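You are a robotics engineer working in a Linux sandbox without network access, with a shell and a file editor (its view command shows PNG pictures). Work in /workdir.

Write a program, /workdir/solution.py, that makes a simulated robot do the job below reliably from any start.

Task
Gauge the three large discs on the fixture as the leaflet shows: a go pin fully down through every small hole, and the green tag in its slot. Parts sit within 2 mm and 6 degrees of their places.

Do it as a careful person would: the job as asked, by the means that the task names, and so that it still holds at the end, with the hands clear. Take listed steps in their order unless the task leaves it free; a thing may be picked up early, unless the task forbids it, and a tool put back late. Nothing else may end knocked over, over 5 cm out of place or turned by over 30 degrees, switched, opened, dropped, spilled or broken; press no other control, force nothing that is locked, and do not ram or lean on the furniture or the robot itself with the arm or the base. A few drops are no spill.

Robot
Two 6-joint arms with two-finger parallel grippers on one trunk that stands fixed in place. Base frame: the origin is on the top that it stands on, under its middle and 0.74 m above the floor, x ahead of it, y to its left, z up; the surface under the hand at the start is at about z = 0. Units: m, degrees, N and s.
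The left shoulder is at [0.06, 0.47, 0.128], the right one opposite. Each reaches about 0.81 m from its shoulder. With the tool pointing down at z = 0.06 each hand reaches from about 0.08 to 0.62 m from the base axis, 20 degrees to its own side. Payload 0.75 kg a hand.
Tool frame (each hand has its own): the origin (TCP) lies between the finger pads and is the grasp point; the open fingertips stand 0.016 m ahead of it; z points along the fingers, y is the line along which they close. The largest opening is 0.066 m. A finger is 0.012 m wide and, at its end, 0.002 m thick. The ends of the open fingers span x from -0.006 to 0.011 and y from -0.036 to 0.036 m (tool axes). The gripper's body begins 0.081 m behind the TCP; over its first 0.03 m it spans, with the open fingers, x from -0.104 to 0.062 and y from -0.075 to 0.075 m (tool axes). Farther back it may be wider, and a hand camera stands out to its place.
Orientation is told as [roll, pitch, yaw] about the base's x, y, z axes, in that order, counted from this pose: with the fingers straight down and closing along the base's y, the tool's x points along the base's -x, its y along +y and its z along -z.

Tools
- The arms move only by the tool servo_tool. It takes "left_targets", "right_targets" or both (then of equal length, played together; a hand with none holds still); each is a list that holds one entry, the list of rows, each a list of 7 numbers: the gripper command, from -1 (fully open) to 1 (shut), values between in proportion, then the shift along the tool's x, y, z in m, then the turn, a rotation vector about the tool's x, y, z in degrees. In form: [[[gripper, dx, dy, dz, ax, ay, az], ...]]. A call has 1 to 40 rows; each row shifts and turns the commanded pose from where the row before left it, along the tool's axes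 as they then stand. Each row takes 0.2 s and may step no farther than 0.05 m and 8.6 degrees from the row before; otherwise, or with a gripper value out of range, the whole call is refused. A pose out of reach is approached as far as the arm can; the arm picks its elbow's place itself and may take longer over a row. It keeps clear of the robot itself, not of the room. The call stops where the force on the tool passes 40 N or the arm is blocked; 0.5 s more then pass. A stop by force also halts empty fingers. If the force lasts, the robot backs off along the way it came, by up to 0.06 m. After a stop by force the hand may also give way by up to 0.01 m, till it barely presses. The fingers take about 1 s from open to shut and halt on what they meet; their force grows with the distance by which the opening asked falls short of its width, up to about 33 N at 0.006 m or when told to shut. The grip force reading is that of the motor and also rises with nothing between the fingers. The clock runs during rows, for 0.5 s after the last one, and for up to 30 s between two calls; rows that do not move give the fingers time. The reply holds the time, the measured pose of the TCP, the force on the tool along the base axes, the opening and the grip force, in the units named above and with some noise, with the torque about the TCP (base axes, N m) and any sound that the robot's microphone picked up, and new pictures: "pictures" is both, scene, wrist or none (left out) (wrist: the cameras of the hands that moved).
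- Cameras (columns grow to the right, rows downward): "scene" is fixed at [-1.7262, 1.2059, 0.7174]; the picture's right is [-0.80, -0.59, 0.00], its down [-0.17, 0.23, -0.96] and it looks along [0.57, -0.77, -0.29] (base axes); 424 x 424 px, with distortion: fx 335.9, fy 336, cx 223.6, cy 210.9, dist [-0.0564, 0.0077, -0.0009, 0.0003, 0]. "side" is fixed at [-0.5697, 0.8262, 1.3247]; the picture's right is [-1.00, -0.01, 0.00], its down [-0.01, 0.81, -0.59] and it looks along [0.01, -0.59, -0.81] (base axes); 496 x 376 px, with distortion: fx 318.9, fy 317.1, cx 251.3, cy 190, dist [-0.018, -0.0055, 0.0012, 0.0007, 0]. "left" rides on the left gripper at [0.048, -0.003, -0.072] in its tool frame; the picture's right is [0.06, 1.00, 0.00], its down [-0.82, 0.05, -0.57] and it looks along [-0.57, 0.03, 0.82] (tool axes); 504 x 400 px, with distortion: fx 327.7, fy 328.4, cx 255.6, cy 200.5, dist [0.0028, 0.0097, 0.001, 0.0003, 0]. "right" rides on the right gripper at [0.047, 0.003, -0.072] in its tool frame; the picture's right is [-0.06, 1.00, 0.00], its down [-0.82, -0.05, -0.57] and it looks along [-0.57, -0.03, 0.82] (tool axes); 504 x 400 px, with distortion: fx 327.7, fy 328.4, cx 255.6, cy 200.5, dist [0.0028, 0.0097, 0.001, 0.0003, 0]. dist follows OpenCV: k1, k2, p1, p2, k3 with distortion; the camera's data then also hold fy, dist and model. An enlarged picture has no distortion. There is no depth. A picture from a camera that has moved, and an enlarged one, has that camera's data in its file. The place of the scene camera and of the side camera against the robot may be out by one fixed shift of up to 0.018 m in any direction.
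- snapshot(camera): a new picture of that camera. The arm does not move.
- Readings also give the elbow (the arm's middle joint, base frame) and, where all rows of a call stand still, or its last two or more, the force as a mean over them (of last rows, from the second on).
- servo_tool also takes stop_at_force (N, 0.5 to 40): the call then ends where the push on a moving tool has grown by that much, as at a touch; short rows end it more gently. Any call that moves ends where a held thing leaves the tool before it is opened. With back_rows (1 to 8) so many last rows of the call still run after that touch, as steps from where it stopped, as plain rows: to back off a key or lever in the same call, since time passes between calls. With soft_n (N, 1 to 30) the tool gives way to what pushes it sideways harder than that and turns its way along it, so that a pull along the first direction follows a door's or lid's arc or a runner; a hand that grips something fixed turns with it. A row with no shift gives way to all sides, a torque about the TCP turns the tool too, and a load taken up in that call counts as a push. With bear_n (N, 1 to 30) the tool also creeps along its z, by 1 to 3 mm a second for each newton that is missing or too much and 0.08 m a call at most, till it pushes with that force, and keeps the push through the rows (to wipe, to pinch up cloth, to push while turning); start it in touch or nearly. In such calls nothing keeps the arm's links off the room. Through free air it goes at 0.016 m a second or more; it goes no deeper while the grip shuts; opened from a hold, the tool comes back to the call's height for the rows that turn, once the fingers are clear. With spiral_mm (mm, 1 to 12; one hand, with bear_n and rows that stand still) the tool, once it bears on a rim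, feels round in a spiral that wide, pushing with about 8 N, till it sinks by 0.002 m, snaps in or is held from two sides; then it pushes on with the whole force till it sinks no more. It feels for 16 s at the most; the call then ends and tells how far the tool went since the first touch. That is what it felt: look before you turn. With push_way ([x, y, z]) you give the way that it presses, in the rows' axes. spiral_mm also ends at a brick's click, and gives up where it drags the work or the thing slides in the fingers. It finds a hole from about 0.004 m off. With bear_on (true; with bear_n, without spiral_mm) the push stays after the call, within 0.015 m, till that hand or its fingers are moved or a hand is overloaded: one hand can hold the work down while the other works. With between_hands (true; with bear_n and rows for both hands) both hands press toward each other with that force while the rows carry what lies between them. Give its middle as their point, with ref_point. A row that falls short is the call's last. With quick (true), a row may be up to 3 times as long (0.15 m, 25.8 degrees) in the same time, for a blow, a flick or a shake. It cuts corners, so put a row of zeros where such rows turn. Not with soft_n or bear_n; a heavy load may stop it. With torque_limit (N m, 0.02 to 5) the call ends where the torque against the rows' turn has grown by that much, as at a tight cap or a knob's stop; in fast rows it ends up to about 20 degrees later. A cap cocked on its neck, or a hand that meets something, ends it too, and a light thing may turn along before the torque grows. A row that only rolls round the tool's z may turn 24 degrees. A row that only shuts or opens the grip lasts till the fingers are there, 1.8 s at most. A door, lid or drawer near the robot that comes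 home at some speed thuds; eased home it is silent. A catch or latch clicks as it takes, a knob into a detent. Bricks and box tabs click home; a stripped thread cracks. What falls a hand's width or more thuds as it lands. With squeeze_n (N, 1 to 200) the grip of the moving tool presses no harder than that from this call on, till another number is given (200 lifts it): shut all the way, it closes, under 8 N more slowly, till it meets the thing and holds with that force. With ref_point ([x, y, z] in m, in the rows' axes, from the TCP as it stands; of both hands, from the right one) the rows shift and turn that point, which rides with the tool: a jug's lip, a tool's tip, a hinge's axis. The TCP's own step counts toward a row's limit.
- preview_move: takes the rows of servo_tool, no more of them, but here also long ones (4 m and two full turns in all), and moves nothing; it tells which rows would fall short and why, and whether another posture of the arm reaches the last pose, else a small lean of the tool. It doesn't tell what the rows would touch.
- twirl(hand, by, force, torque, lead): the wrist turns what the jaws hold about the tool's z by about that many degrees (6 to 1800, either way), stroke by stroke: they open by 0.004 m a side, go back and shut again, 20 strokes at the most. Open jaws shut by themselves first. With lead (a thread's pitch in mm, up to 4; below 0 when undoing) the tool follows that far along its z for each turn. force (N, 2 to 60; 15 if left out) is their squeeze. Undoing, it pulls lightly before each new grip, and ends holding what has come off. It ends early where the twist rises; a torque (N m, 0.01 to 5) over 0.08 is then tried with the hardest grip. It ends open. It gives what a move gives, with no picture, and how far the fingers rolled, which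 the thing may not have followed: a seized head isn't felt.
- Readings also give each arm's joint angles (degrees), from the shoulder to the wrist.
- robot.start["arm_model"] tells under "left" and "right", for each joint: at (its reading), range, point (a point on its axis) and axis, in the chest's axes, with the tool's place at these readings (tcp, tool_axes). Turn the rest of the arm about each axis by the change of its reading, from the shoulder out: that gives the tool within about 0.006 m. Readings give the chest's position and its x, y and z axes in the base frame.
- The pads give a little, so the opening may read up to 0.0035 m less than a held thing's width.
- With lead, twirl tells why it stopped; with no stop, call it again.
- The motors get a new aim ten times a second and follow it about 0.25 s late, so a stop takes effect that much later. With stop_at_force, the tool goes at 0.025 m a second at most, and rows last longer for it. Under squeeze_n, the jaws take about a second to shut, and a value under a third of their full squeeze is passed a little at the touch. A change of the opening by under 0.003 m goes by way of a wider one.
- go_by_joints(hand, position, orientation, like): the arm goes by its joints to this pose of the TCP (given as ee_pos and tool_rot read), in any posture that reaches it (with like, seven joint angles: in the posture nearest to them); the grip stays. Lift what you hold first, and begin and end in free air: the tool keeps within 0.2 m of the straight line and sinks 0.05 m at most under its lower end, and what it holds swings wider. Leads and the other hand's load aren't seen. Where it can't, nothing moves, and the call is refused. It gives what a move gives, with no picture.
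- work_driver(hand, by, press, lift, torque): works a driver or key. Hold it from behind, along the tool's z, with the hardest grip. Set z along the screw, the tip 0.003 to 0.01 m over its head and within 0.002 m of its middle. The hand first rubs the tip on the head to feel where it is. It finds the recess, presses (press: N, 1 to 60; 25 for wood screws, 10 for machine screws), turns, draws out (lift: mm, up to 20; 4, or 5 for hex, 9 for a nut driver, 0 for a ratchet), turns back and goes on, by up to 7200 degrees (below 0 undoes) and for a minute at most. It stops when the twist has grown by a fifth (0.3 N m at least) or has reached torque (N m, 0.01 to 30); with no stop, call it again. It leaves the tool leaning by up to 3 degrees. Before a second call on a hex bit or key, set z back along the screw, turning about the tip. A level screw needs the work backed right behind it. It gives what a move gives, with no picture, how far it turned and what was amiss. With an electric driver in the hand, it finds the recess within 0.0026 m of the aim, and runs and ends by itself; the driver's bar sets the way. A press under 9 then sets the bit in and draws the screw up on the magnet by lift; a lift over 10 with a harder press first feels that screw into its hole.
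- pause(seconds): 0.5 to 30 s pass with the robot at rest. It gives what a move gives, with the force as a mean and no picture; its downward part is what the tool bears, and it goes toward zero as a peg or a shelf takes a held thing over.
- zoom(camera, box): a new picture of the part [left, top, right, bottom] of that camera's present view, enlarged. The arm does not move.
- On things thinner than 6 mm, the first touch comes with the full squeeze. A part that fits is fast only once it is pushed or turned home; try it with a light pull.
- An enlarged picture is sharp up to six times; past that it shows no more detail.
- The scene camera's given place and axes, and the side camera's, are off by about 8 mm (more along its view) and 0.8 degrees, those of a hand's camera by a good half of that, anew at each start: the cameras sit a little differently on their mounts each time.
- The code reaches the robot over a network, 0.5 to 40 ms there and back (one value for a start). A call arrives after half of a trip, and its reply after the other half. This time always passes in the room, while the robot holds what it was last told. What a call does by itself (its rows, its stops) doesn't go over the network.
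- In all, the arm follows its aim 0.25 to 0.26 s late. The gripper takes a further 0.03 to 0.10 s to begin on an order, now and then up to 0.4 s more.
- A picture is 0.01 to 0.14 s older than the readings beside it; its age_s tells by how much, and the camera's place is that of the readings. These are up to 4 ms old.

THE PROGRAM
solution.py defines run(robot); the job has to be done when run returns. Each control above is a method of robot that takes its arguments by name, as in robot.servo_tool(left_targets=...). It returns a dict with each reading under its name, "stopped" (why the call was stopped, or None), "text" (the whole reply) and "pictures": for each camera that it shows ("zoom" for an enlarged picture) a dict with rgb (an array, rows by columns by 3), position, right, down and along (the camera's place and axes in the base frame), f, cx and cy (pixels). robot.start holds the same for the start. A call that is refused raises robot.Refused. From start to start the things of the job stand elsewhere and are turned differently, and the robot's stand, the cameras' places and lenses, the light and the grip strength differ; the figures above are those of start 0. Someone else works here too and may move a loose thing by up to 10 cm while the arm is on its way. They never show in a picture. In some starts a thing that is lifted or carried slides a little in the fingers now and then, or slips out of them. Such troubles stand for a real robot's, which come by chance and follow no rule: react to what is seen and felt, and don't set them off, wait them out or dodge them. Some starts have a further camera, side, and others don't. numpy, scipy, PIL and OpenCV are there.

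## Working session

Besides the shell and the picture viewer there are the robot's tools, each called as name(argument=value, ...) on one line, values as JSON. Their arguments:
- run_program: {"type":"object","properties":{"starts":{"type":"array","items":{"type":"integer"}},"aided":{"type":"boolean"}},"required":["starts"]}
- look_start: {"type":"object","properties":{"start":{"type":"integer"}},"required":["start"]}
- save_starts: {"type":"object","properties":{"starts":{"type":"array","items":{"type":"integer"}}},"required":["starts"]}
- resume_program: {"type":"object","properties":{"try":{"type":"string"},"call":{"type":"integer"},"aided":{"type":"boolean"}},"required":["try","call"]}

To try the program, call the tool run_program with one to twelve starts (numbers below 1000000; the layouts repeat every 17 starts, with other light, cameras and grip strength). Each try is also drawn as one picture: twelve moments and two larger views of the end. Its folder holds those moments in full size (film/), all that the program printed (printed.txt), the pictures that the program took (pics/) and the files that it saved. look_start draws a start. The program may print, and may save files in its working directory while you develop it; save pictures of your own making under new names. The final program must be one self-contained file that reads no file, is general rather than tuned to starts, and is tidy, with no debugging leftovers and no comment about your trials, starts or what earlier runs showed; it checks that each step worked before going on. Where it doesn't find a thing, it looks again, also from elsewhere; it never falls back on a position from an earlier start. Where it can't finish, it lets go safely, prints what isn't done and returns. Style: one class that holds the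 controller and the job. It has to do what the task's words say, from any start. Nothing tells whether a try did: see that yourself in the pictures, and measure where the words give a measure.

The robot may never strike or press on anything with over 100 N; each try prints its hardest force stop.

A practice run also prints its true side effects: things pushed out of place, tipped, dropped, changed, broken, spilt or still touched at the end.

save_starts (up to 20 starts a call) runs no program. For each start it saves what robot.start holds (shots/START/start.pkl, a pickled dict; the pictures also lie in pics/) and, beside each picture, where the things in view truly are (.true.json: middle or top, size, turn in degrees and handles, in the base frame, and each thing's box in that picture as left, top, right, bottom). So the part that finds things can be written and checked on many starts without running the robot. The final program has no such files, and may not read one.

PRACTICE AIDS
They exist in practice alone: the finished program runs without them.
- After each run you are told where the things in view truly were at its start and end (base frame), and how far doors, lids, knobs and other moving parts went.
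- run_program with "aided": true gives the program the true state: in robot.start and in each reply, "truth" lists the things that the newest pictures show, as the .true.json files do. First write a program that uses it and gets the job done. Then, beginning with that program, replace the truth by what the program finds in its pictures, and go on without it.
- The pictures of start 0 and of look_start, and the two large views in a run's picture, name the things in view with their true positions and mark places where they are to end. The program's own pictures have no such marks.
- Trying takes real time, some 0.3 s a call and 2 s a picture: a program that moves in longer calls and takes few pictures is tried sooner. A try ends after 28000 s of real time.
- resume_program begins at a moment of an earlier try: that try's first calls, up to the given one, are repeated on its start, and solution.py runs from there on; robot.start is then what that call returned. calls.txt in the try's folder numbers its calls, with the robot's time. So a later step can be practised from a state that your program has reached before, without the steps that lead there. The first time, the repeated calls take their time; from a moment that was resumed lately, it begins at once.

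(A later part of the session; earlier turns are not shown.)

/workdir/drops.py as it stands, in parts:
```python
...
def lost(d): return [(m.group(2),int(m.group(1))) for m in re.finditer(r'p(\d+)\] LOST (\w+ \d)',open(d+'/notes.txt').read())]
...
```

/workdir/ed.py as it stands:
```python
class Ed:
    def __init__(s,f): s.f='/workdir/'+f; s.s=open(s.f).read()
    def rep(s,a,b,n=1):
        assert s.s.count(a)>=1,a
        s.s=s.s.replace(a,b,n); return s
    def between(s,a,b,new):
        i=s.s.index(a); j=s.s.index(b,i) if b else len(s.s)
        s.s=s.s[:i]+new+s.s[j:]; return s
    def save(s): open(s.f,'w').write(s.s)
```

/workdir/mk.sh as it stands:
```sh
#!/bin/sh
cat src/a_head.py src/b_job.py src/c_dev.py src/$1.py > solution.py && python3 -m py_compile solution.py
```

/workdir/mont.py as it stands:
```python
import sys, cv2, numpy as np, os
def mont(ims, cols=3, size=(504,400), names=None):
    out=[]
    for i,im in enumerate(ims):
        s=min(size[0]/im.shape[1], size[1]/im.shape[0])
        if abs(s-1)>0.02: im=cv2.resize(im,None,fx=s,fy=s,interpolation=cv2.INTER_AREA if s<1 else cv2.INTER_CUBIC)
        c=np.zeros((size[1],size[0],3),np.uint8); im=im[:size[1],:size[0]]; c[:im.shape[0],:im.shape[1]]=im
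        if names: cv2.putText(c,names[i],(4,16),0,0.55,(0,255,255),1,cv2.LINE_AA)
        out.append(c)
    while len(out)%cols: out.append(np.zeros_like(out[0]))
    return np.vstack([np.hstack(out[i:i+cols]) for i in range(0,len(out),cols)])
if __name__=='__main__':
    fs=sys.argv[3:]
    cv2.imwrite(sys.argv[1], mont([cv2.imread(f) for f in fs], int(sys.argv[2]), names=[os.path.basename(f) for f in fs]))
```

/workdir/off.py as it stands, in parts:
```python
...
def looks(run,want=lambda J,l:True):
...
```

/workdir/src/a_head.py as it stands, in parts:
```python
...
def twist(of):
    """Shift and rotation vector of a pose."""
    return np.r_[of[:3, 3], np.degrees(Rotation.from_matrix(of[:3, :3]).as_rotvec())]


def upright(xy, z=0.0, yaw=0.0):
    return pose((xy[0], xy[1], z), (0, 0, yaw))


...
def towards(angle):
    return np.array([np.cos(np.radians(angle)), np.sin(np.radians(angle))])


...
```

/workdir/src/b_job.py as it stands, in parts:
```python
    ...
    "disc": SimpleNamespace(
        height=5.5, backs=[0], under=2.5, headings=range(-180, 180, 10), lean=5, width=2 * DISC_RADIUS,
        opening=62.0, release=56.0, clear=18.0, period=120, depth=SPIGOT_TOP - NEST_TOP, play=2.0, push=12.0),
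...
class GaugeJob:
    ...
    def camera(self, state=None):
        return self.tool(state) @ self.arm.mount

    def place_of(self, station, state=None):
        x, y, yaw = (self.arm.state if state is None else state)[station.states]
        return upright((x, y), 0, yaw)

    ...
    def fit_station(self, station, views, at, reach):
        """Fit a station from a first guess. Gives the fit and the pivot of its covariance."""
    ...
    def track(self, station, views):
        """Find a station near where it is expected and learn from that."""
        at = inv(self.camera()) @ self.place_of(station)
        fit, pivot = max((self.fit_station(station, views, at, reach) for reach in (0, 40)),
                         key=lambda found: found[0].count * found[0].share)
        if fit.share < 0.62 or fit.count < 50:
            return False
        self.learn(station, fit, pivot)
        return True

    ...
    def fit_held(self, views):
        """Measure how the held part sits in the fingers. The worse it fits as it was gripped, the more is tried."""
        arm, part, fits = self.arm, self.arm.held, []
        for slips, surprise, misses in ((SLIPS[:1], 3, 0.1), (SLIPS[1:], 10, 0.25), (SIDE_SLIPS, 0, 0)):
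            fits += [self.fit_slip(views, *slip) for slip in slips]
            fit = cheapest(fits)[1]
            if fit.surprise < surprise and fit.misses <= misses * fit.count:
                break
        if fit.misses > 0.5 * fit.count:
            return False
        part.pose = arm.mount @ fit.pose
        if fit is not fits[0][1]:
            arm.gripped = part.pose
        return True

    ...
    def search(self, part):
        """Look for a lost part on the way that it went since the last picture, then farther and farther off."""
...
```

```bash
cd /workdir && python3 sm.py 029 | cut -c1-215
```

```text
## runs/029_start210
   shares {'fixture': (0.75, 0.91), 'rack': (0.81, 0.87), 'stand': (0.88, 0.96), 'held': (0.83, 0.9), 'measure': (0.88, 0.96)} landings 51
## runs/029_start212
   disc 1 [35 p15] held disc SLID 55 null 64 233 6.39 best 275 14 9.3 moved [1.8 -0. 3.6 -0.5 -0.5 -0.6] foot [6.6 0. 15.1] w 42.8
   pin 5 [289 p66] held pin SLID 55 null 86 18 3.11 best 88 16 1.42 moved [0.2 -0. 1.3 0.1 -0.2 -0. ] foot [16.9 -0.1 40.3] w 10.6
   disc 3 [385 p85] ease (0.0 0.5 13.0 F1) (-0.8 0.8 9.3 F1) (-0.0 -0.8 7.5 F4) (-0.2 -0.5 5.6 F3) (-0.0 -0.3 3.0 F3) (0.2 -0.6 2.8 F11) (0.2 -0.9 2.8 F12)
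   disc 3 [390 p87] held disc SLID 55 null 273 21 14.41 best 274 20 2.55 moved [1. -0. 1.7 -0.4 -0.4 -0.4] foot [2.8 0. 12. ] w 42.8
   pin 8 [477 p106] ease (0.4 0.2 24.1 F2) (-0.3 -1.1 20.8 F5) (-0.3 -1.3 17.7 F3) (-0.2 -0.3 14.9 F3) (0.3 0.3 13.5 F4) (0.1 1.1 12.7 F9) (0.2 0.9 12.1 F10)
   pin 8 [492 p110] ease (-0.1 -0.4 21.8 F2) (-0.1 -0.8 20.4 F4) (-0.3 -0.8 17.4 F3) (-0.1 -0.6 14.8 F4) (0.1 -0.3 12.1 F5) (0.1 0.0 11.9 F7) (-0.0 1.2 11.8 F10)
   pin 8 [497 p112] held pin SLID 55 null 32 69 4.62 best 97 12 1.04 moved [2.9 0. 5.4 -0.1 2.3 0.1] foot [19.6 0.3 37.8] w 10.6
   tag 1 [587 p130] ease (-1.0 -0.1 19.6 F3) (-1.4 -0.5 18.5 F3) (-1.9 0.3 14.5 F4) (-1.1 -0.7 14.4 F5) (0.1 -1.3 14.2 F9)
   shares {'fixture': (0.69, 0.91), 'rack': (0.8, 0.86), 'stand': (0.85, 0.93), 'held': (0.83, 0.92), 'measure': (0.85, 0.96)} landings 104
## runs/029_start216
   tag 1 [499 p118] ease (-0.8 0.5 17.9 F2) (-1.4 1.6 15.9 F3) (-1.2 0.6 14.1 F5) (-1.2 -0.1 14.0 F6) (-1.1 -1.1 14.1 F8) (-0.9 -1.6 14.2 F8) (-1.1 -2.1 14.3 F9) (-1.0 -2.9 14.1 F11)
   tag 1 [512 p122] ease (0.5 0.3 17.5 F1) (0.2 1.0 16.5 F4) (0.3 -0.1 14.5 F4) (0.4 -1.0 14.4 F5) (0.6 -1.2 14.2 F13)
   shares {'fixture': (0.76, 0.9), 'rack': (0.77, 0.84), 'stand': (0.89, 0.95), 'held': (0.76, 0.92), 'measure': (0.87, 0.94)} landings 58
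## runs/029_start221
   pin 8 [431 p100] held pin SLID 55 null 101 4 8.86 best 102 4 0.64 moved [0.6 -0. 1.9 0. 0.2 0. ] foot [14.1 -0. 44.2] w 10.5
   tag 1 [528 p118] ease (0.0 0.7 20.2 F4) (-0.1 1.0 17.1 F2) (0.3 0.7 14.2 F2) (0.7 -0.2 14.3 F5) (1.0 -0.3 14.3 F8) (1.0 -0.5 14.1 F14)
   tag 1 [547 p122] ease (0.1 0.8 17.7 F2) (-1.1 0.7 16.5 F4) (-1.1 -0.0 14.7 F2) (-1.0 -0.3 14.1 F5) (-0.7 -1.3 13.9 F10)
   shares {'fixture': (0.76, 0.92), 'rack': (0.75, 0.84), 'stand': (0.86, 0.94), 'held': (0.77, 0.92), 'measure': (0.9, 0.96)} landings 111
## runs/029_start222
   disc 2 [176 p46] STOPPED ['put', 'insert', 'travel', 'move', ] stopped in row 13 (left hand): the held thing left the tool; the commanded pose is now the measured one
   disc 2 [177 p46] SEARCH disc 2
   tag 1 [510 p126] ease (0.4 -0.3 19.2 F3) (0.0 1.2 16.2 F3) (0.6 0.3 14.1 F6) (0.9 -0.0 14.0 F5) (1.3 -1.1 13.8 F10)
   shares {'fixture': (0.73, 0.88), 'rack': (0.77, 0.86), 'stand': (0.86, 0.95), 'held': (0.84, 0.92), 'measure': (0.87, 0.96)} landings 54
## runs/029_start223
   disc 1 [32 p12] STOPPED ['put', 'insert', 'travel', 'move', ] stopped in row 10 (left hand): the held thing left the tool; the commanded pose is now the measured one
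   disc 1 [33 p12] SEARCH disc 1
   disc 1 [50 p19] ease (1.2 -0.0 20.3 F2) (0.0 0.9 16.5 F4) (0.2 -0.4 12.3 F4) (-0.2 0.1 6.4 F5) (-0.5 0.3 3.4 F14)
   disc 1 [56 p21] LAY disc 1 lean -164.03
   disc 1 [66 p21] LAY done True [216. 142. 20.] tilt 118 way 16
   disc 1 [66 p21] SEARCH disc 1
   disc 1 [84 p28] ease (0.5 -0.5 19.3 F3) (-0.5 0.3 15.5 F4) (-0.1 -0.1 11.0 F4) (-0.3 -0.3 7.6 F4) (0.3 -0.4 3.4 F6) (0.5 -0.5 3.3 F18)
   disc 1 [90 p30] LAY disc 1 lean 150.95
   disc 1 [101 p30] LAY done True [289. 434. 42.] tilt 74 way -105
   disc 1 [101 p30] SEARCH disc 1
   disc 1 [117 p37] ease (-1.9 -1.0 20.8 F4) (-1.1 -0.7 16.6 F5) (-0.4 -0.4 11.7 F5) (0.4 0.0 5.8 F4) (0.2 0.0 3.0 F10) (0.4 0.0 2.9 F16)
   disc 2 [283 p75] held disc SLID 55 null 100 177 43.24 best 261 22 0.81 moved [0.4 0.1 5.3 -0.2 0.2 -0.1] foot [3.6 0.1 15.9] w 42.9
   pin 8 [541 p129] TRACK FAILED fixture 578 0.61
   tag 1 [597 p144] held tag SLID 55 null 51 14 6.93 best 55 11 2.0 moved [-0.6 0. 0.6 -0. 6.1 0. ] foot [8.6 0. 44.4] w 1.2
   tag 1 [605 p146] held tag SLID 55 null 46 15 2.79 best 60 6 2.12 moved [1. 0. 0.9 -0. -1.9 0. ] foot [8.3 0. 45.4] w 1.2
   shares {'fixture': (0.72, 0.87), 'rack': (0.64, 0.8), 'stand': (0.76, 0.9), 'held': (0.81, 0.88), 'measure': (0.8, 0.96)} landings 86
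## runs/029_start224
   shares {'fixture': (0.75, 0.89), 'rack': (0.8, 0.88), 'stand': (0.87, 0.93), 'held': (0.83, 0.91), 'measure': (0.83, 0.96)} landings 46
## runs/029_start227
   disc 1 [34 p14] held disc SLID 55 null 252 29 2.46 best 256 25 1.38 moved [0.2 0.2 -0.7 0.5 -0.9 -0.2] foot [3.5 0.1 11.5] w 42.7
   disc 2 [183 p46] SEARCH disc 2
   disc 2 [195 p53] ease (-0.4 -0.3 22.7 F8) (-0.1 -1.3 21.7 F16)
   disc 2 [198 p53] SEARCH disc 2
   disc 2 [221 p64] held disc SLID 155 null 278 31 31.07 best 275 32 14.03 moved [0.1 1.4 2.8 0.4 -0.1 0. ] foot [5.4 0. 17.7] w 42.7
   shares {'fixture': (0.71, 0.89), 'rack': (0.82, 0.91), 'stand': (0.89, 0.94), 'held': (0.81, 0.91), 'measure': (0.83, 0.96)} landings 46
## runs/029_start232
   shares {'fixture': (0.73, 0.92), 'rack': (0.8, 0.91), 'stand': (0.82, 0.94), 'held': (0.84, 0.94), 'measure': (0.87, 0.98)} landings 43
## runs/029_start233
   pin 8 [431 p108] held pin SLID 55 null 94 14 15.49 best 100 1 1.97 moved [-0.1 -0. 0.1 0.1 -0.2 -0. ] foot [14.9 -0.1 40.9] w 10.6
   shares {'fixture': (0.72, 0.92), 'rack': (0.73, 0.89), 'stand': (0.87, 0.94), 'held': (0.79, 0.92), 'measure': (0.87, 0.96)} landings 45
## runs/029_start237
   disc 1 [36 p13] STOPPED ['put', 'insert', 'travel', 'move', ] stopped in row 8 (left hand): the held thing left the tool; the commanded pose is now the measured one
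   disc 1 [37 p13] SEARCH disc 1
   disc 1 [52 p20] ease (0.0 -0.5 20.3 F3) (-0.1 1.5 16.7 F4) (-0.1 1.9 13.1 F12)
   disc 1 [55 p20] SEARCH disc 1
   disc 1 [72 p27] ease (0.4 0.3 20.0 F2) (0.8 2.1 15.6 F8) (1.2 1.4 12.8 F7) (1.6 0.5 10.3 F10) (1.6 0.1 9.9 F9) (1.3 -0.2 8.7 F11)
   disc 1 [75 p27] SEARCH disc 1
   disc 1 [97 p36] STOPPED ['put', 'insert', 'travel', 'move', ] stopped in row 8 (left hand): the held thing left the tool; the commanded pose is now the measured one
   disc 1 [98 p36] SEARCH disc 1
   pin 4 [322 p87] STOPPED ['pick', 'set_fingers', ] stopped in row 2 (right hand): the force on the tool passed its limit at 40 N (the readings are from after the stop); the commanded pose is now th
   shares {'fixture': (0.76, 0.94), 'rack': (0.81, 0.89), 'stand': (0.85, 0.92), 'held': (0.81, 0.92), 'measure': (0.84, 0.94)} landings 92
## runs/029_start250
   disc 3 [345 p85] ease (-0.2 -0.2 14.0 F1) (-0.5 0.3 13.0 F3) (-0.4 -0.1 11.3 F3) (-0.2 -0.8 9.5 F8) (-0.1 -2.0 9.0 F11) (-0.1 -2.0 7.6 F9) (0.2 -1.8 6.4 F10) (0.1 -1.5 6.5 F9) (-0.2 -1.5 6.6 F11) (
   disc 3 [349 p87] held disc SLID 155 null 70 228 6.99 best 275 29 10.57 moved [-3.1 0. 0.8 -0.3 19.9 0.4] foot [2.3 0. 12.1] w 42.9
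   pin 8 [412 p102] TRACK FAILED rack 138 0.62
   pin 9 [453 p112] held pin SLID 155 null 79 27 0.65 best 82 22 2.64 moved [0.1 0. 0.2 0.2 -0.1 -0.1] foot [14. -0.1 39.8] w 10.3
   shares {'fixture': (0.67, 0.88), 'rack': (0.68, 0.76), 'stand': (0.91, 0.96), 'held': (0.7, 0.88), 'measure': (0.76, 0.93)} landings 50
```

```bash
cd /workdir && cat nt.sh; W=330 ./nt.sh 029_start237 308 336; python3 show.py 029_start250 2 1.5 100 101 102 103
```

```text
#!/bin/sh
# nt.sh RUN from to [grep -v pattern]
awk -v a=$2 -v b=$3 '{n=substr($1,2)+0; if (n>=a && n<=b) print}' runs/$1/notes.txt | sed -E "s/ +/ /g; s/\[ /[/g; s/ trim .*//; s/ sd \[[^]]*\]//; s/'(experiment|spied|_|<lambda>|advance|glide|drive)',? ?//g" | grep -vE "${4:-zzzz}" | cut -c1-${W:-200}
[309 p85] see left fixture 603 0.96 innov [-0.5 -0.1 0.1 0.1 -0.2 0.1] at [100.2 -12.9 -0.6]
[309 p85] measure disc 2 True 300 [0.96 0.66 0.87 0.68] 0.96 [0. 0. 0.3 -0.3 -0.4 0. ]
[309 p85] ===== pin 4 from rack t 520.6
[310 p85] PLAN right pin cost 1.24 lean 25.0 heading -225.85 q [47. -23. 154. 32. 52. -108.] strain 0.7 gap 7.18
[312 p86] see right rack 584 0.87 innov [0.1 -0.9 -0.3 -0.2 0.3 0.1] at [79.5 -274.2 64. ]
[315 p86] settle True 2 from [1.3 0.5 5.1] to [1.3 0.5 2. ] [0.1 -0.4 -0.5]
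[316 p87] see right rack 473 0.92 innov [0.2 -0.1 0.4 -0. 0. 0. ] at [79.4 -274.2 64. ]
[316 p87] settle True 0 from [1.3 0.6 1.5] to [1.3 0.6 1.5] [0.1 -0.4 -0.5]
[321 p87] ease (1.3 0.6 33.6 F2) (-0.8 -0.5 24.5 F4) (0.2 0.6 17.1 F4) (-0.5 -0.1 10.0 F4) (-0.2 0.7 2.2 F4) (0.4 -0.0 -1.4 F5)
[322 p87] STOPPED ['work', 'pick', 'set_fingers', ] stopped in row 2 (right hand): the force on the tool passed its limit at 40 N (the readings are from after the stop); the commanded pose is now the measured one
[322 p87] fingers 0 10.4 33.6
[323 p88] see right rack 288 0.89 innov [-0.1 -0. 0.5 -0.3 -0.2 0.1] at [79.5 -274.3 63.9]
[325 p88] ease (-0.0 -0.0 -12.9 F0) (0.6 0.3 -3.7 F-6) (0.3 -0.2 0.3 F-6)
[325 p88] ===== pin 4 from right t 544.2
[328 p90] held pin 1 null 102 6 2.7 best 102 6 2.7 moved [0.4 -0. 0.7 0. 0.2 -0. ] foot [17. -0. 39.2] w 10.4
[328 p90] see right fixture 471 0.87 innov [0.4 -0.5 -0.2 -0. -0.3 0. ] at [98.4 -10.8 0.7]
[331 p90] settle True 2 from [0.6 -4.5 -1.7] to [-0.2 0.9 -1.1] [0.2 -0.1 0. ]
[333 p92] held pin 55 null 90 18 2.82 best 90 18 2.82 moved [0.4 0. 0.7 0. 0.3 -0. ] foot [17. 0. 39.3] w 10.4
[333 p92] see right fixture 422 0.85 innov [0.2 0.3 -0.1 -0. -0.2 -0.1] at [98.4 -10.8 0.6]
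```

View /workdir/my/a.png

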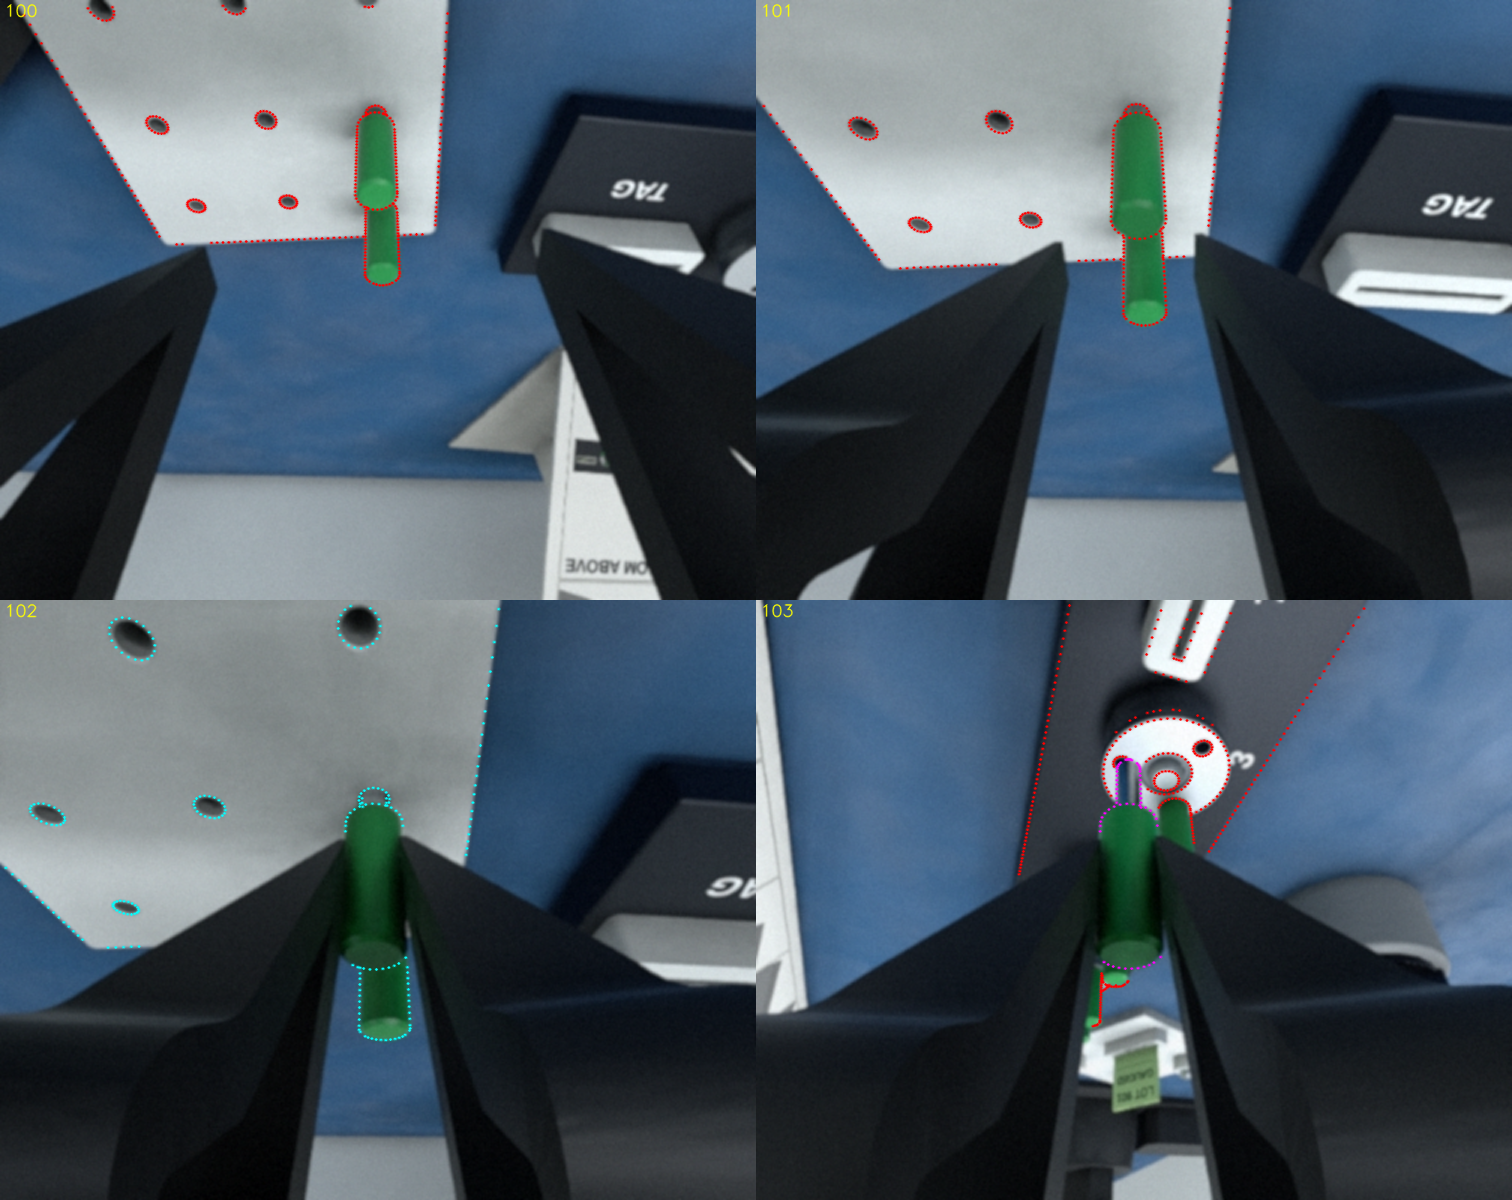

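```bash
cd /workdir && grep -c "passed its limit" runs/0{18,21,24,25,26,29}*/notes.txt | grep -v ":0"; grep -h "passed its limit" runs/0{18,21,24,25,26,29}*/notes.txt | sed -E "s/'(experiment|spied|_|<lambda>|advance|glide|drive|work)',? ?//g" | cut -c1-170; python3 - <<'E'
import pickle
L=pickle.load(open('/workdir/runs/029_start237/log.pkl','rb'))['log']
for i in (320,321,322,324): print(i,L[i]['time'],L[i]['right_force'],L[i]['right_ft_torque'],L[i]['right_ee_pos'],L[i]['right_joint angles'])
E
cat > t33.py <<'E'
"""shares of true and false station fits"""
from off import *
import re,collections
rng=np.random.default_rng(int(sys.argv[1])); T=collections.defaultdict(list); Fs=collections.defaultdict(list)
ds=sorted(glob.glob('runs/029*')+glob.glob('runs/026*'))[int(sys.argv[1])::2]
for d in ds:
    N=open(d+'/notes.txt').read().splitlines(); seen={int(x.split()[1][1:-1]):x.split()[4] for x in N if ' see ' in x}
    for J,V,l in looks(d,lambda J,l:l['ids'][-1] in seen and l['ids'][-1]>9 and rng.random()<.3):
        st=getattr(J,seen[l['ids'][-1]]); at=inv(J.camera())@J.place_of(st)
        best=lambda at:max((J.fit_station(st,V,at,r)[0] for r in (0,40)),key=lambda f:f.count*f.share)
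        f=best(at); T[st.name].append(f.share)
        for k in range(2):
            g=best(at@upright(rng.uniform(10,100)*towards(rng.uniform(0,360)),0,rng.normal(0,6)))
            if norm(twist(inv(f.pose)@g.pose)[:3])>5 and g.count>=50: Fs[st.name].append(g.share)
            else: Fs[st.name].append(0)
for k in T: F=np.array(Fs[k]); print(k,len(T[k]),np.percentile(T[k],[0,1,5,50]),'false over',{t:round((F>t).mean(),3) for t in (.45,.5,.55,.62,.7,.8)})
E
export OMP_NUM_THREADS=1; timeout 500 python3 t33.py 0 & timeout 500 python3 t33.py 1; wait
```

```text
runs/024_start119/notes.txt:1
runs/029_start237/notes.txt:1
[238 p97] STOPPED ['pick', 'move', ] stopped in row 4 (left hand): the force on the tool passed its limit at 60 N (the readings are from after the stop); the commanded po
[322 p87] STOPPED ['pick', 'set_fingers', ] stopped in row 2 (right hand): the force on the tool passed its limit at 40 N (the readings are from after the stop); the comm
320 540.3 [0.3, 0.4, 4.2] [-0.13, 0.13, 0.16] [0.1208, -0.2869, 0.0503] [47.2, -23.8, 0.0, 154.0, 31.3, 50.2, -105.1]
321 541.0 [0.1, 0.1, 5.1] [-0.16, 0.12, 0.09] [0.1214, -0.2877, 0.0466] [46.9, -23.1, 0.0, 154.4, 31.8, 49.4, -106.1]
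322 542.1 [3.2, 1.6, 0.4] [-0.03, 0.17, 0.02] [0.1212, -0.2886, 0.046] [46.4, -22.8, 0.0, 154.5, 32.2, 49.6, -106.8]
324 543.5 [-0.1, 0.8, -5.7] [0.12, -0.09, -0.12] [0.1218, -0.2882, 0.0553] [46.1, -24.6, 0.0, 153.5, 31.2, 52.1, -105.5]
stand 45 [0.76 0.77 0.85 0.94] false over {0.45: np.float64(0.111), 0.5: np.float64(0.1), 0.55: np.float64(0.089), 0.62: np.float64(0.044), 0.7: np.float64(0.011), 0.8: np.float64(0.0)}
fixture 109 [0.76 0.78 0.81 0.9 ] false over {0.45: np.float64(0.087), 0.5: np.float64(0.064), 0.55: np.float64(0.046), 0.62: np.float64(0.014), 0.7: np.float64(0.014), 0.8: np.float64(0.009)}
rack 86 [0.68 0.68 0.73 0.86] false over {0.45: np.float64(0.151), 0.5: np.float64(0.134), 0.55: np.float64(0.081), 0.62: np.float64(0.035), 0.7: np.float64(0.012), 0.8: np.float64(0.006)}
fixture 144 [0.69 0.72 0.79 0.9 ] false over {0.45: np.float64(0.076), 0.5: np.float64(0.062), 0.55: np.float64(0.052), 0.62: np.float64(0.038), 0.7: np.float64(0.028), 0.8: np.float64(0.003)}
rack 89 [0.77 0.8  0.81 0.87] false over {0.45: np.float64(0.191), 0.5: np.float64(0.107), 0.55: np.float64(0.067), 0.62: np.float64(0.034), 0.7: np.float64(0.011), 0.8: np.float64(0.0)}
stand 58 [0.82 0.84 0.86 0.93] false over {0.45: np.float64(0.026), 0.5: np.float64(0.009), 0.55: np.float64(0.009), 0.62: np.float64(0.009), 0.7: np.float64(0.0), 0.8: np.float64(0.0)}
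```

```bash
cd /workdir && cat > t34.py <<'E'
import glob,re,sys
rows=[]
for d in sorted(sum((glob.glob('runs/%s*'%r) for r in sys.argv[1:]),[])):
    for l in open(d+'/notes.txt'):
        m=re.search(r'p(\d+)\] +held (\w+) .* best (\d+) (\d+) ([\d.]+)',l)
        if m: a,b=int(m[3]),int(m[4]); rows.append((round(a/max(a+b,1),2),d[5:],m[1],m[2],a,b,m[5]))
print(len(rows))
for r in sorted(rows)[:24]: print(*r)
E
python3 t34.py 018 021 026 029; for r in 018 021 026 029; do python3 sm.py $r | grep -E "^##|shares" | paste - - | sed -E "s/## runs.//; s/[{}',()]//g; s/ +/ /g" ; done | awk '{print $5+$8, $0}' | sort -n | head -8
```

```text
1246
0.7 029_start250 60 pin 59 25 0.77
0.73 029_start250 42 pin 55 20 1.04
0.74 018_start18 91 pin 80 28 0.98
0.74 018_start29 99 pin 66 23 0.3
0.75 021_start55 113 tag 44 15 1.18
0.76 018_start29 47 pin 61 19 1.37
0.76 021_start203 39 pin 64 20 3.01
0.76 026_start215 57 pin 78 24 0.23
0.76 026_start220 30 pin 71 22 0.41
0.76 029_start216 66 pin 62 20 0.17
0.77 018_start15 57 pin 78 23 1.22
0.77 018_start29 71 pin 69 21 5.01
0.77 029_start221 60 pin 77 23 0.79
0.77 029_start221 76 pin 81 24 0.33
0.78 018_start17 57 pin 73 20 0.22
0.78 018_start18 73 pin 83 23 1.05
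0.78 021_start203 107 pin 86 24 1.63
0.78 026_start215 91 pin 76 22 0.15
0.78 029_start250 104 pin 83 23 0.45
0.79 018_start19 63 pin 84 22 0.56
0.79 018_start20 105 pin 79 21 0.7
0.79 018_start25 57 pin 85 23 0.23
0.79 018_start25 91 pin 85 23 7.12
0.79 018_start40 23 pin 73 19 1.45
0 026_start212	 shares landings 0
1.64 029_start250	 shares fixture: 0.67 0.88 rack: 0.68 0.76 stand: 0.91 0.96 held: 0.7 0.88 measure: 0.76 0.93 landings 50
1.67 018_start29	 shares fixture: 0.71 0.88 rack: 0.69 0.79 stand: 0.87 0.95 held: 0.74 0.92 measure: 0.88 0.94 landings 76
1.67 029_start223	 shares fixture: 0.72 0.87 rack: 0.64 0.8 stand: 0.76 0.9 held: 0.81 0.88 measure: 0.8 0.96 landings 86
1.68 026_start211	 shares fixture: 0.69 0.84 rack: 0.76 0.84 stand: 0.82 0.94 held: 0.81 0.92 measure: 0.79 0.94 landings 87
1.7 018_start24	 shares fixture: 0.73 0.88 rack: 0.76 0.82 stand: 0.87 0.94 held: 0.82 0.9 measure: 0.91 0.94 landings 89
1.71 018_start18	 shares fixture: 0.75 0.89 rack: 0.73 0.82 stand: 0.89 0.96 held: 0.74 0.92 measure: 0.79 0.96 landings 42
1.72 018_start40	 shares fixture: 0.73 0.89 rack: 0.74 0.83 stand: 0.89 0.96 held: 0.79 0.9 measure: 0.85 0.96 landings 48
```

```bash
cd /workdir && python3 show.py 029_start250 2 1.4 59 60 41 42
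```

```text
(no output)
```

View /workdir/my/a.png

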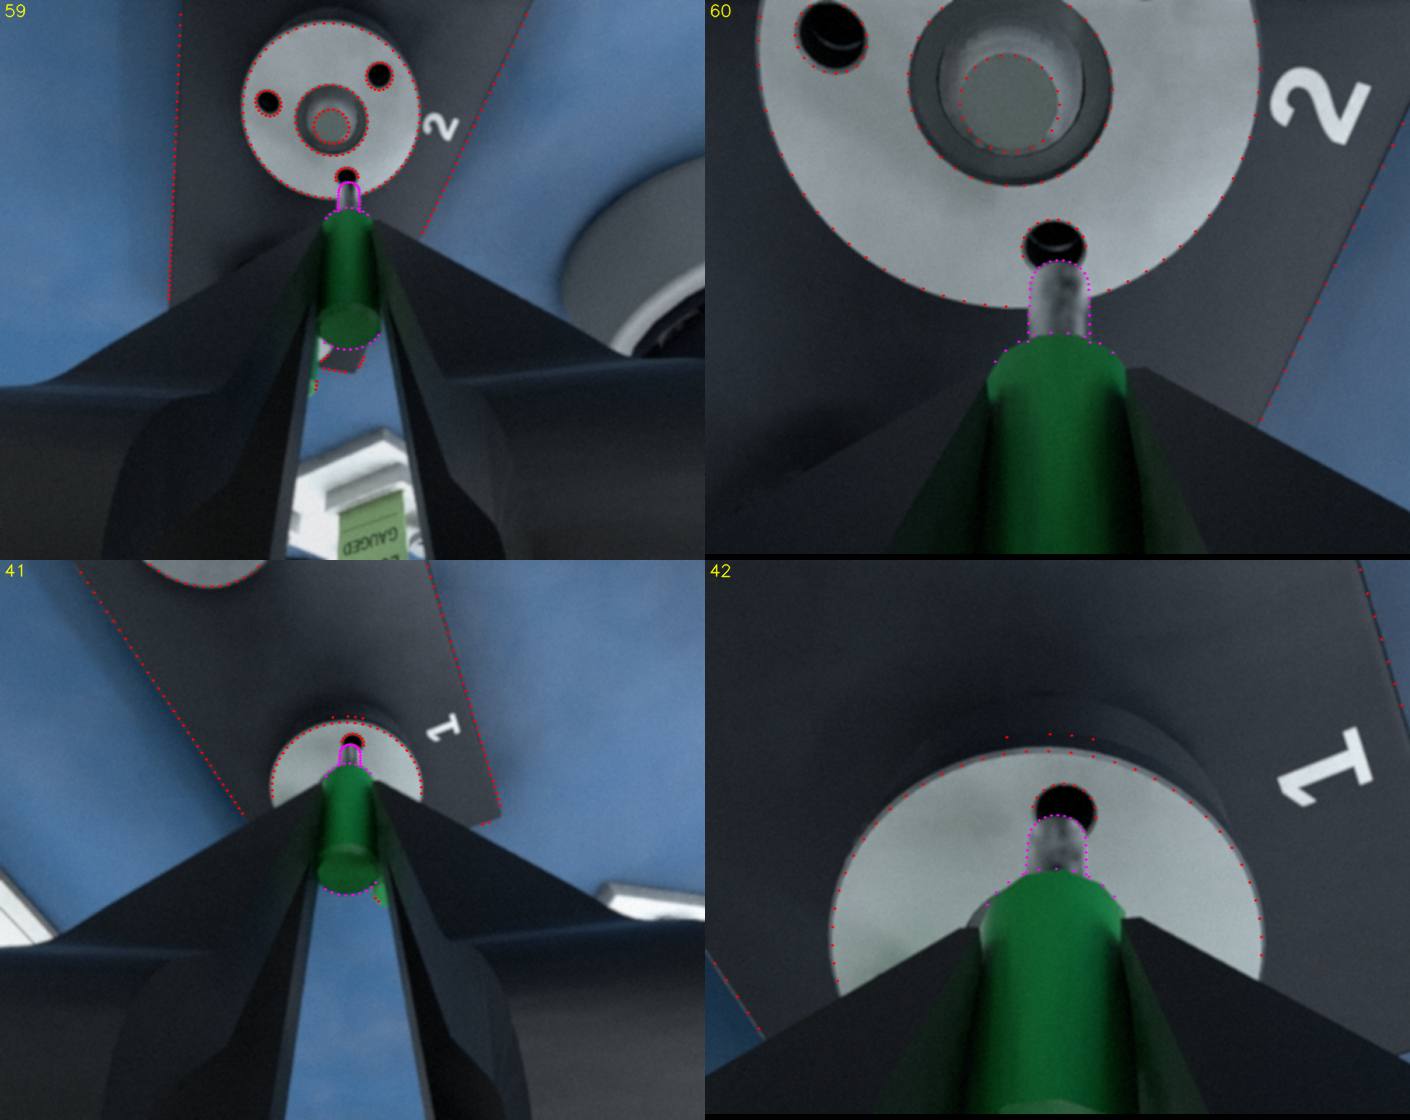

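```bash
cd /workdir && cat > t35.py <<'E'
import glob,re,sys,numpy as np,collections
S=collections.defaultdict(list); D=[]; n=0; foot=[]
for d in sorted(sum((glob.glob('runs/%s*'%r) for r in sys.argv[1:]),[])):
    n+=1; cur=None; lost=set()
    for l in open(d+'/notes.txt'):
        if '=====' in l: cur=' '.join(l.split()[3:5])
        m=re.search(r'held (\w+) .* moved \[([^]]*)\] foot \[([^]]*)\]',l)
        if m and cur not in lost:
            v=np.array(m[2].split(),float); f=np.array(m[3].split(),float)
            if np.linalg.norm(v[:3])>2.5 or abs(v[4])>7: S[m[1]].append(f"{d[5:].replace('start','')}:{cur[-1]} x{v[0]} z{v[2]} r{v[4]:.0f}")
            elif m[1]=='disc': foot.append(f[2])
        if 'SEARCH' in l and cur not in lost: lost.add(cur); D.append(d[5:].replace('start','')+':'+cur)
print(n,'runs'); [print(k,' | '.join(v)) for k,v in S.items()]; print(D); print(np.percentile(foot,[0,10,50,90,100]))
E
python3 t35.py 011 012 013 018 021 026 029; grep -n "height" src/b_job_v[1-5].py | grep -i disc | head
```

```text
61 runs
pin 011_23:7 x-5.74 z2.8 r1 | 011_23:7 x4.11 z-5.43 r-5 | 011_23:7 x-0.42 z-0.87 r7 | 011_23:7 x-0.24 z-1.07 r7 | 013_12:2 x-2.9 z-3.2 r-0 | 013_12:7 x4.9 z4.4 r1 | 013_12:7 x14.6 z-4.6 r-13 | 013_12:7 x4.4 z1.2 r2 | 013_13:4 x1.9 z4.4 r2 | 021_204:1 x0.6 z3.2 r1 | 021_209:2 x3.7 z6.3 r4 | 029_212:8 x2.9 z5.4 r2
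tag 011_23:1 x-3.15 z5.74 r-0 | 011_23:1 x5.73 z3.59 r-10 | 013_13:1 x2.8 z-3.1 r7 | 021_209:1 x1.1 z3.1 r-1
disc 013_12:2 x-0.5 z3.1 r0 | 013_12:2 x-0.5 z3.2 r0 | 013_14:2 x2.7 z3.9 r0 | 013_14:3 x0.1 z7.6 r-0 | 018_15:1 x-5.8 z1.5 r1 | 021_21:3 x2.8 z4.2 r-0 | 026_201:3 x-4.1 z0.4 r0 | 029_212:1 x1.8 z3.6 r-0 | 029_223:2 x0.4 z5.3 r0 | 029_250:3 x-3.1 z0.8 r20
['021_201:disc 2', '021_206:disc 3', '026_210:pin 1', '029_222:disc 2', '029_223:disc 1', '029_227:disc 2', '029_237:disc 1']
[ 9.5 10.4 11.2 11.8 18.8]
src/b_job_v1.py:8:    "disc": SimpleNamespace(height=6.0, back=0.0, width=2 * DISC_RADIUS, opening=62.0, lean=5, period=120),
src/b_job_v2.py:9:    "disc": SimpleNamespace(height=5.5, back=0.0, width=2 * DISC_RADIUS, opening=62.0, release=56.0,
src/b_job_v3.py:9:    "disc": SimpleNamespace(height=5.5, back=0.0, width=2 * DISC_RADIUS, opening=62.0, release=56.0,
src/b_job_v4.py:9:    "disc": SimpleNamespace(height=5.5, back=0.0, width=2 * DISC_RADIUS, opening=62.0, release=56.0,
src/b_job_v5.py:12:        height=5.5, back=0.0, under=5.5, headings=range(-180, 180, 10), lean=5, width=2 * DISC_RADIUS,
```

```bash
cd /workdir && python3 - <<'E'
from ed import Ed
e=Ed('src/b_job.py')
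e.rep('''        """Find a station near where it is expected and learn from that."""''','''        """Find a station near where it is expected and learn from that. The farther off, the better it has to fit."""''')
e.rep('''        if fit.share < 0.62 or fit.count < 50:
''','''        off = norm(twist(inv(at @ pivot) @ fit.pose @ pivot))
        if fit.share < min(0.5 + 0.02 * off, 0.62) or fit.count < 50:
''')
e.rep("if fit.misses > 0.5 * fit.count:","if fit.share < 0.58:")
e.rep("height=5.5, backs=[0]","height=3.0, backs=[0]")
e.save()
E
./mk.sh e0
```

```text
(no output)
```

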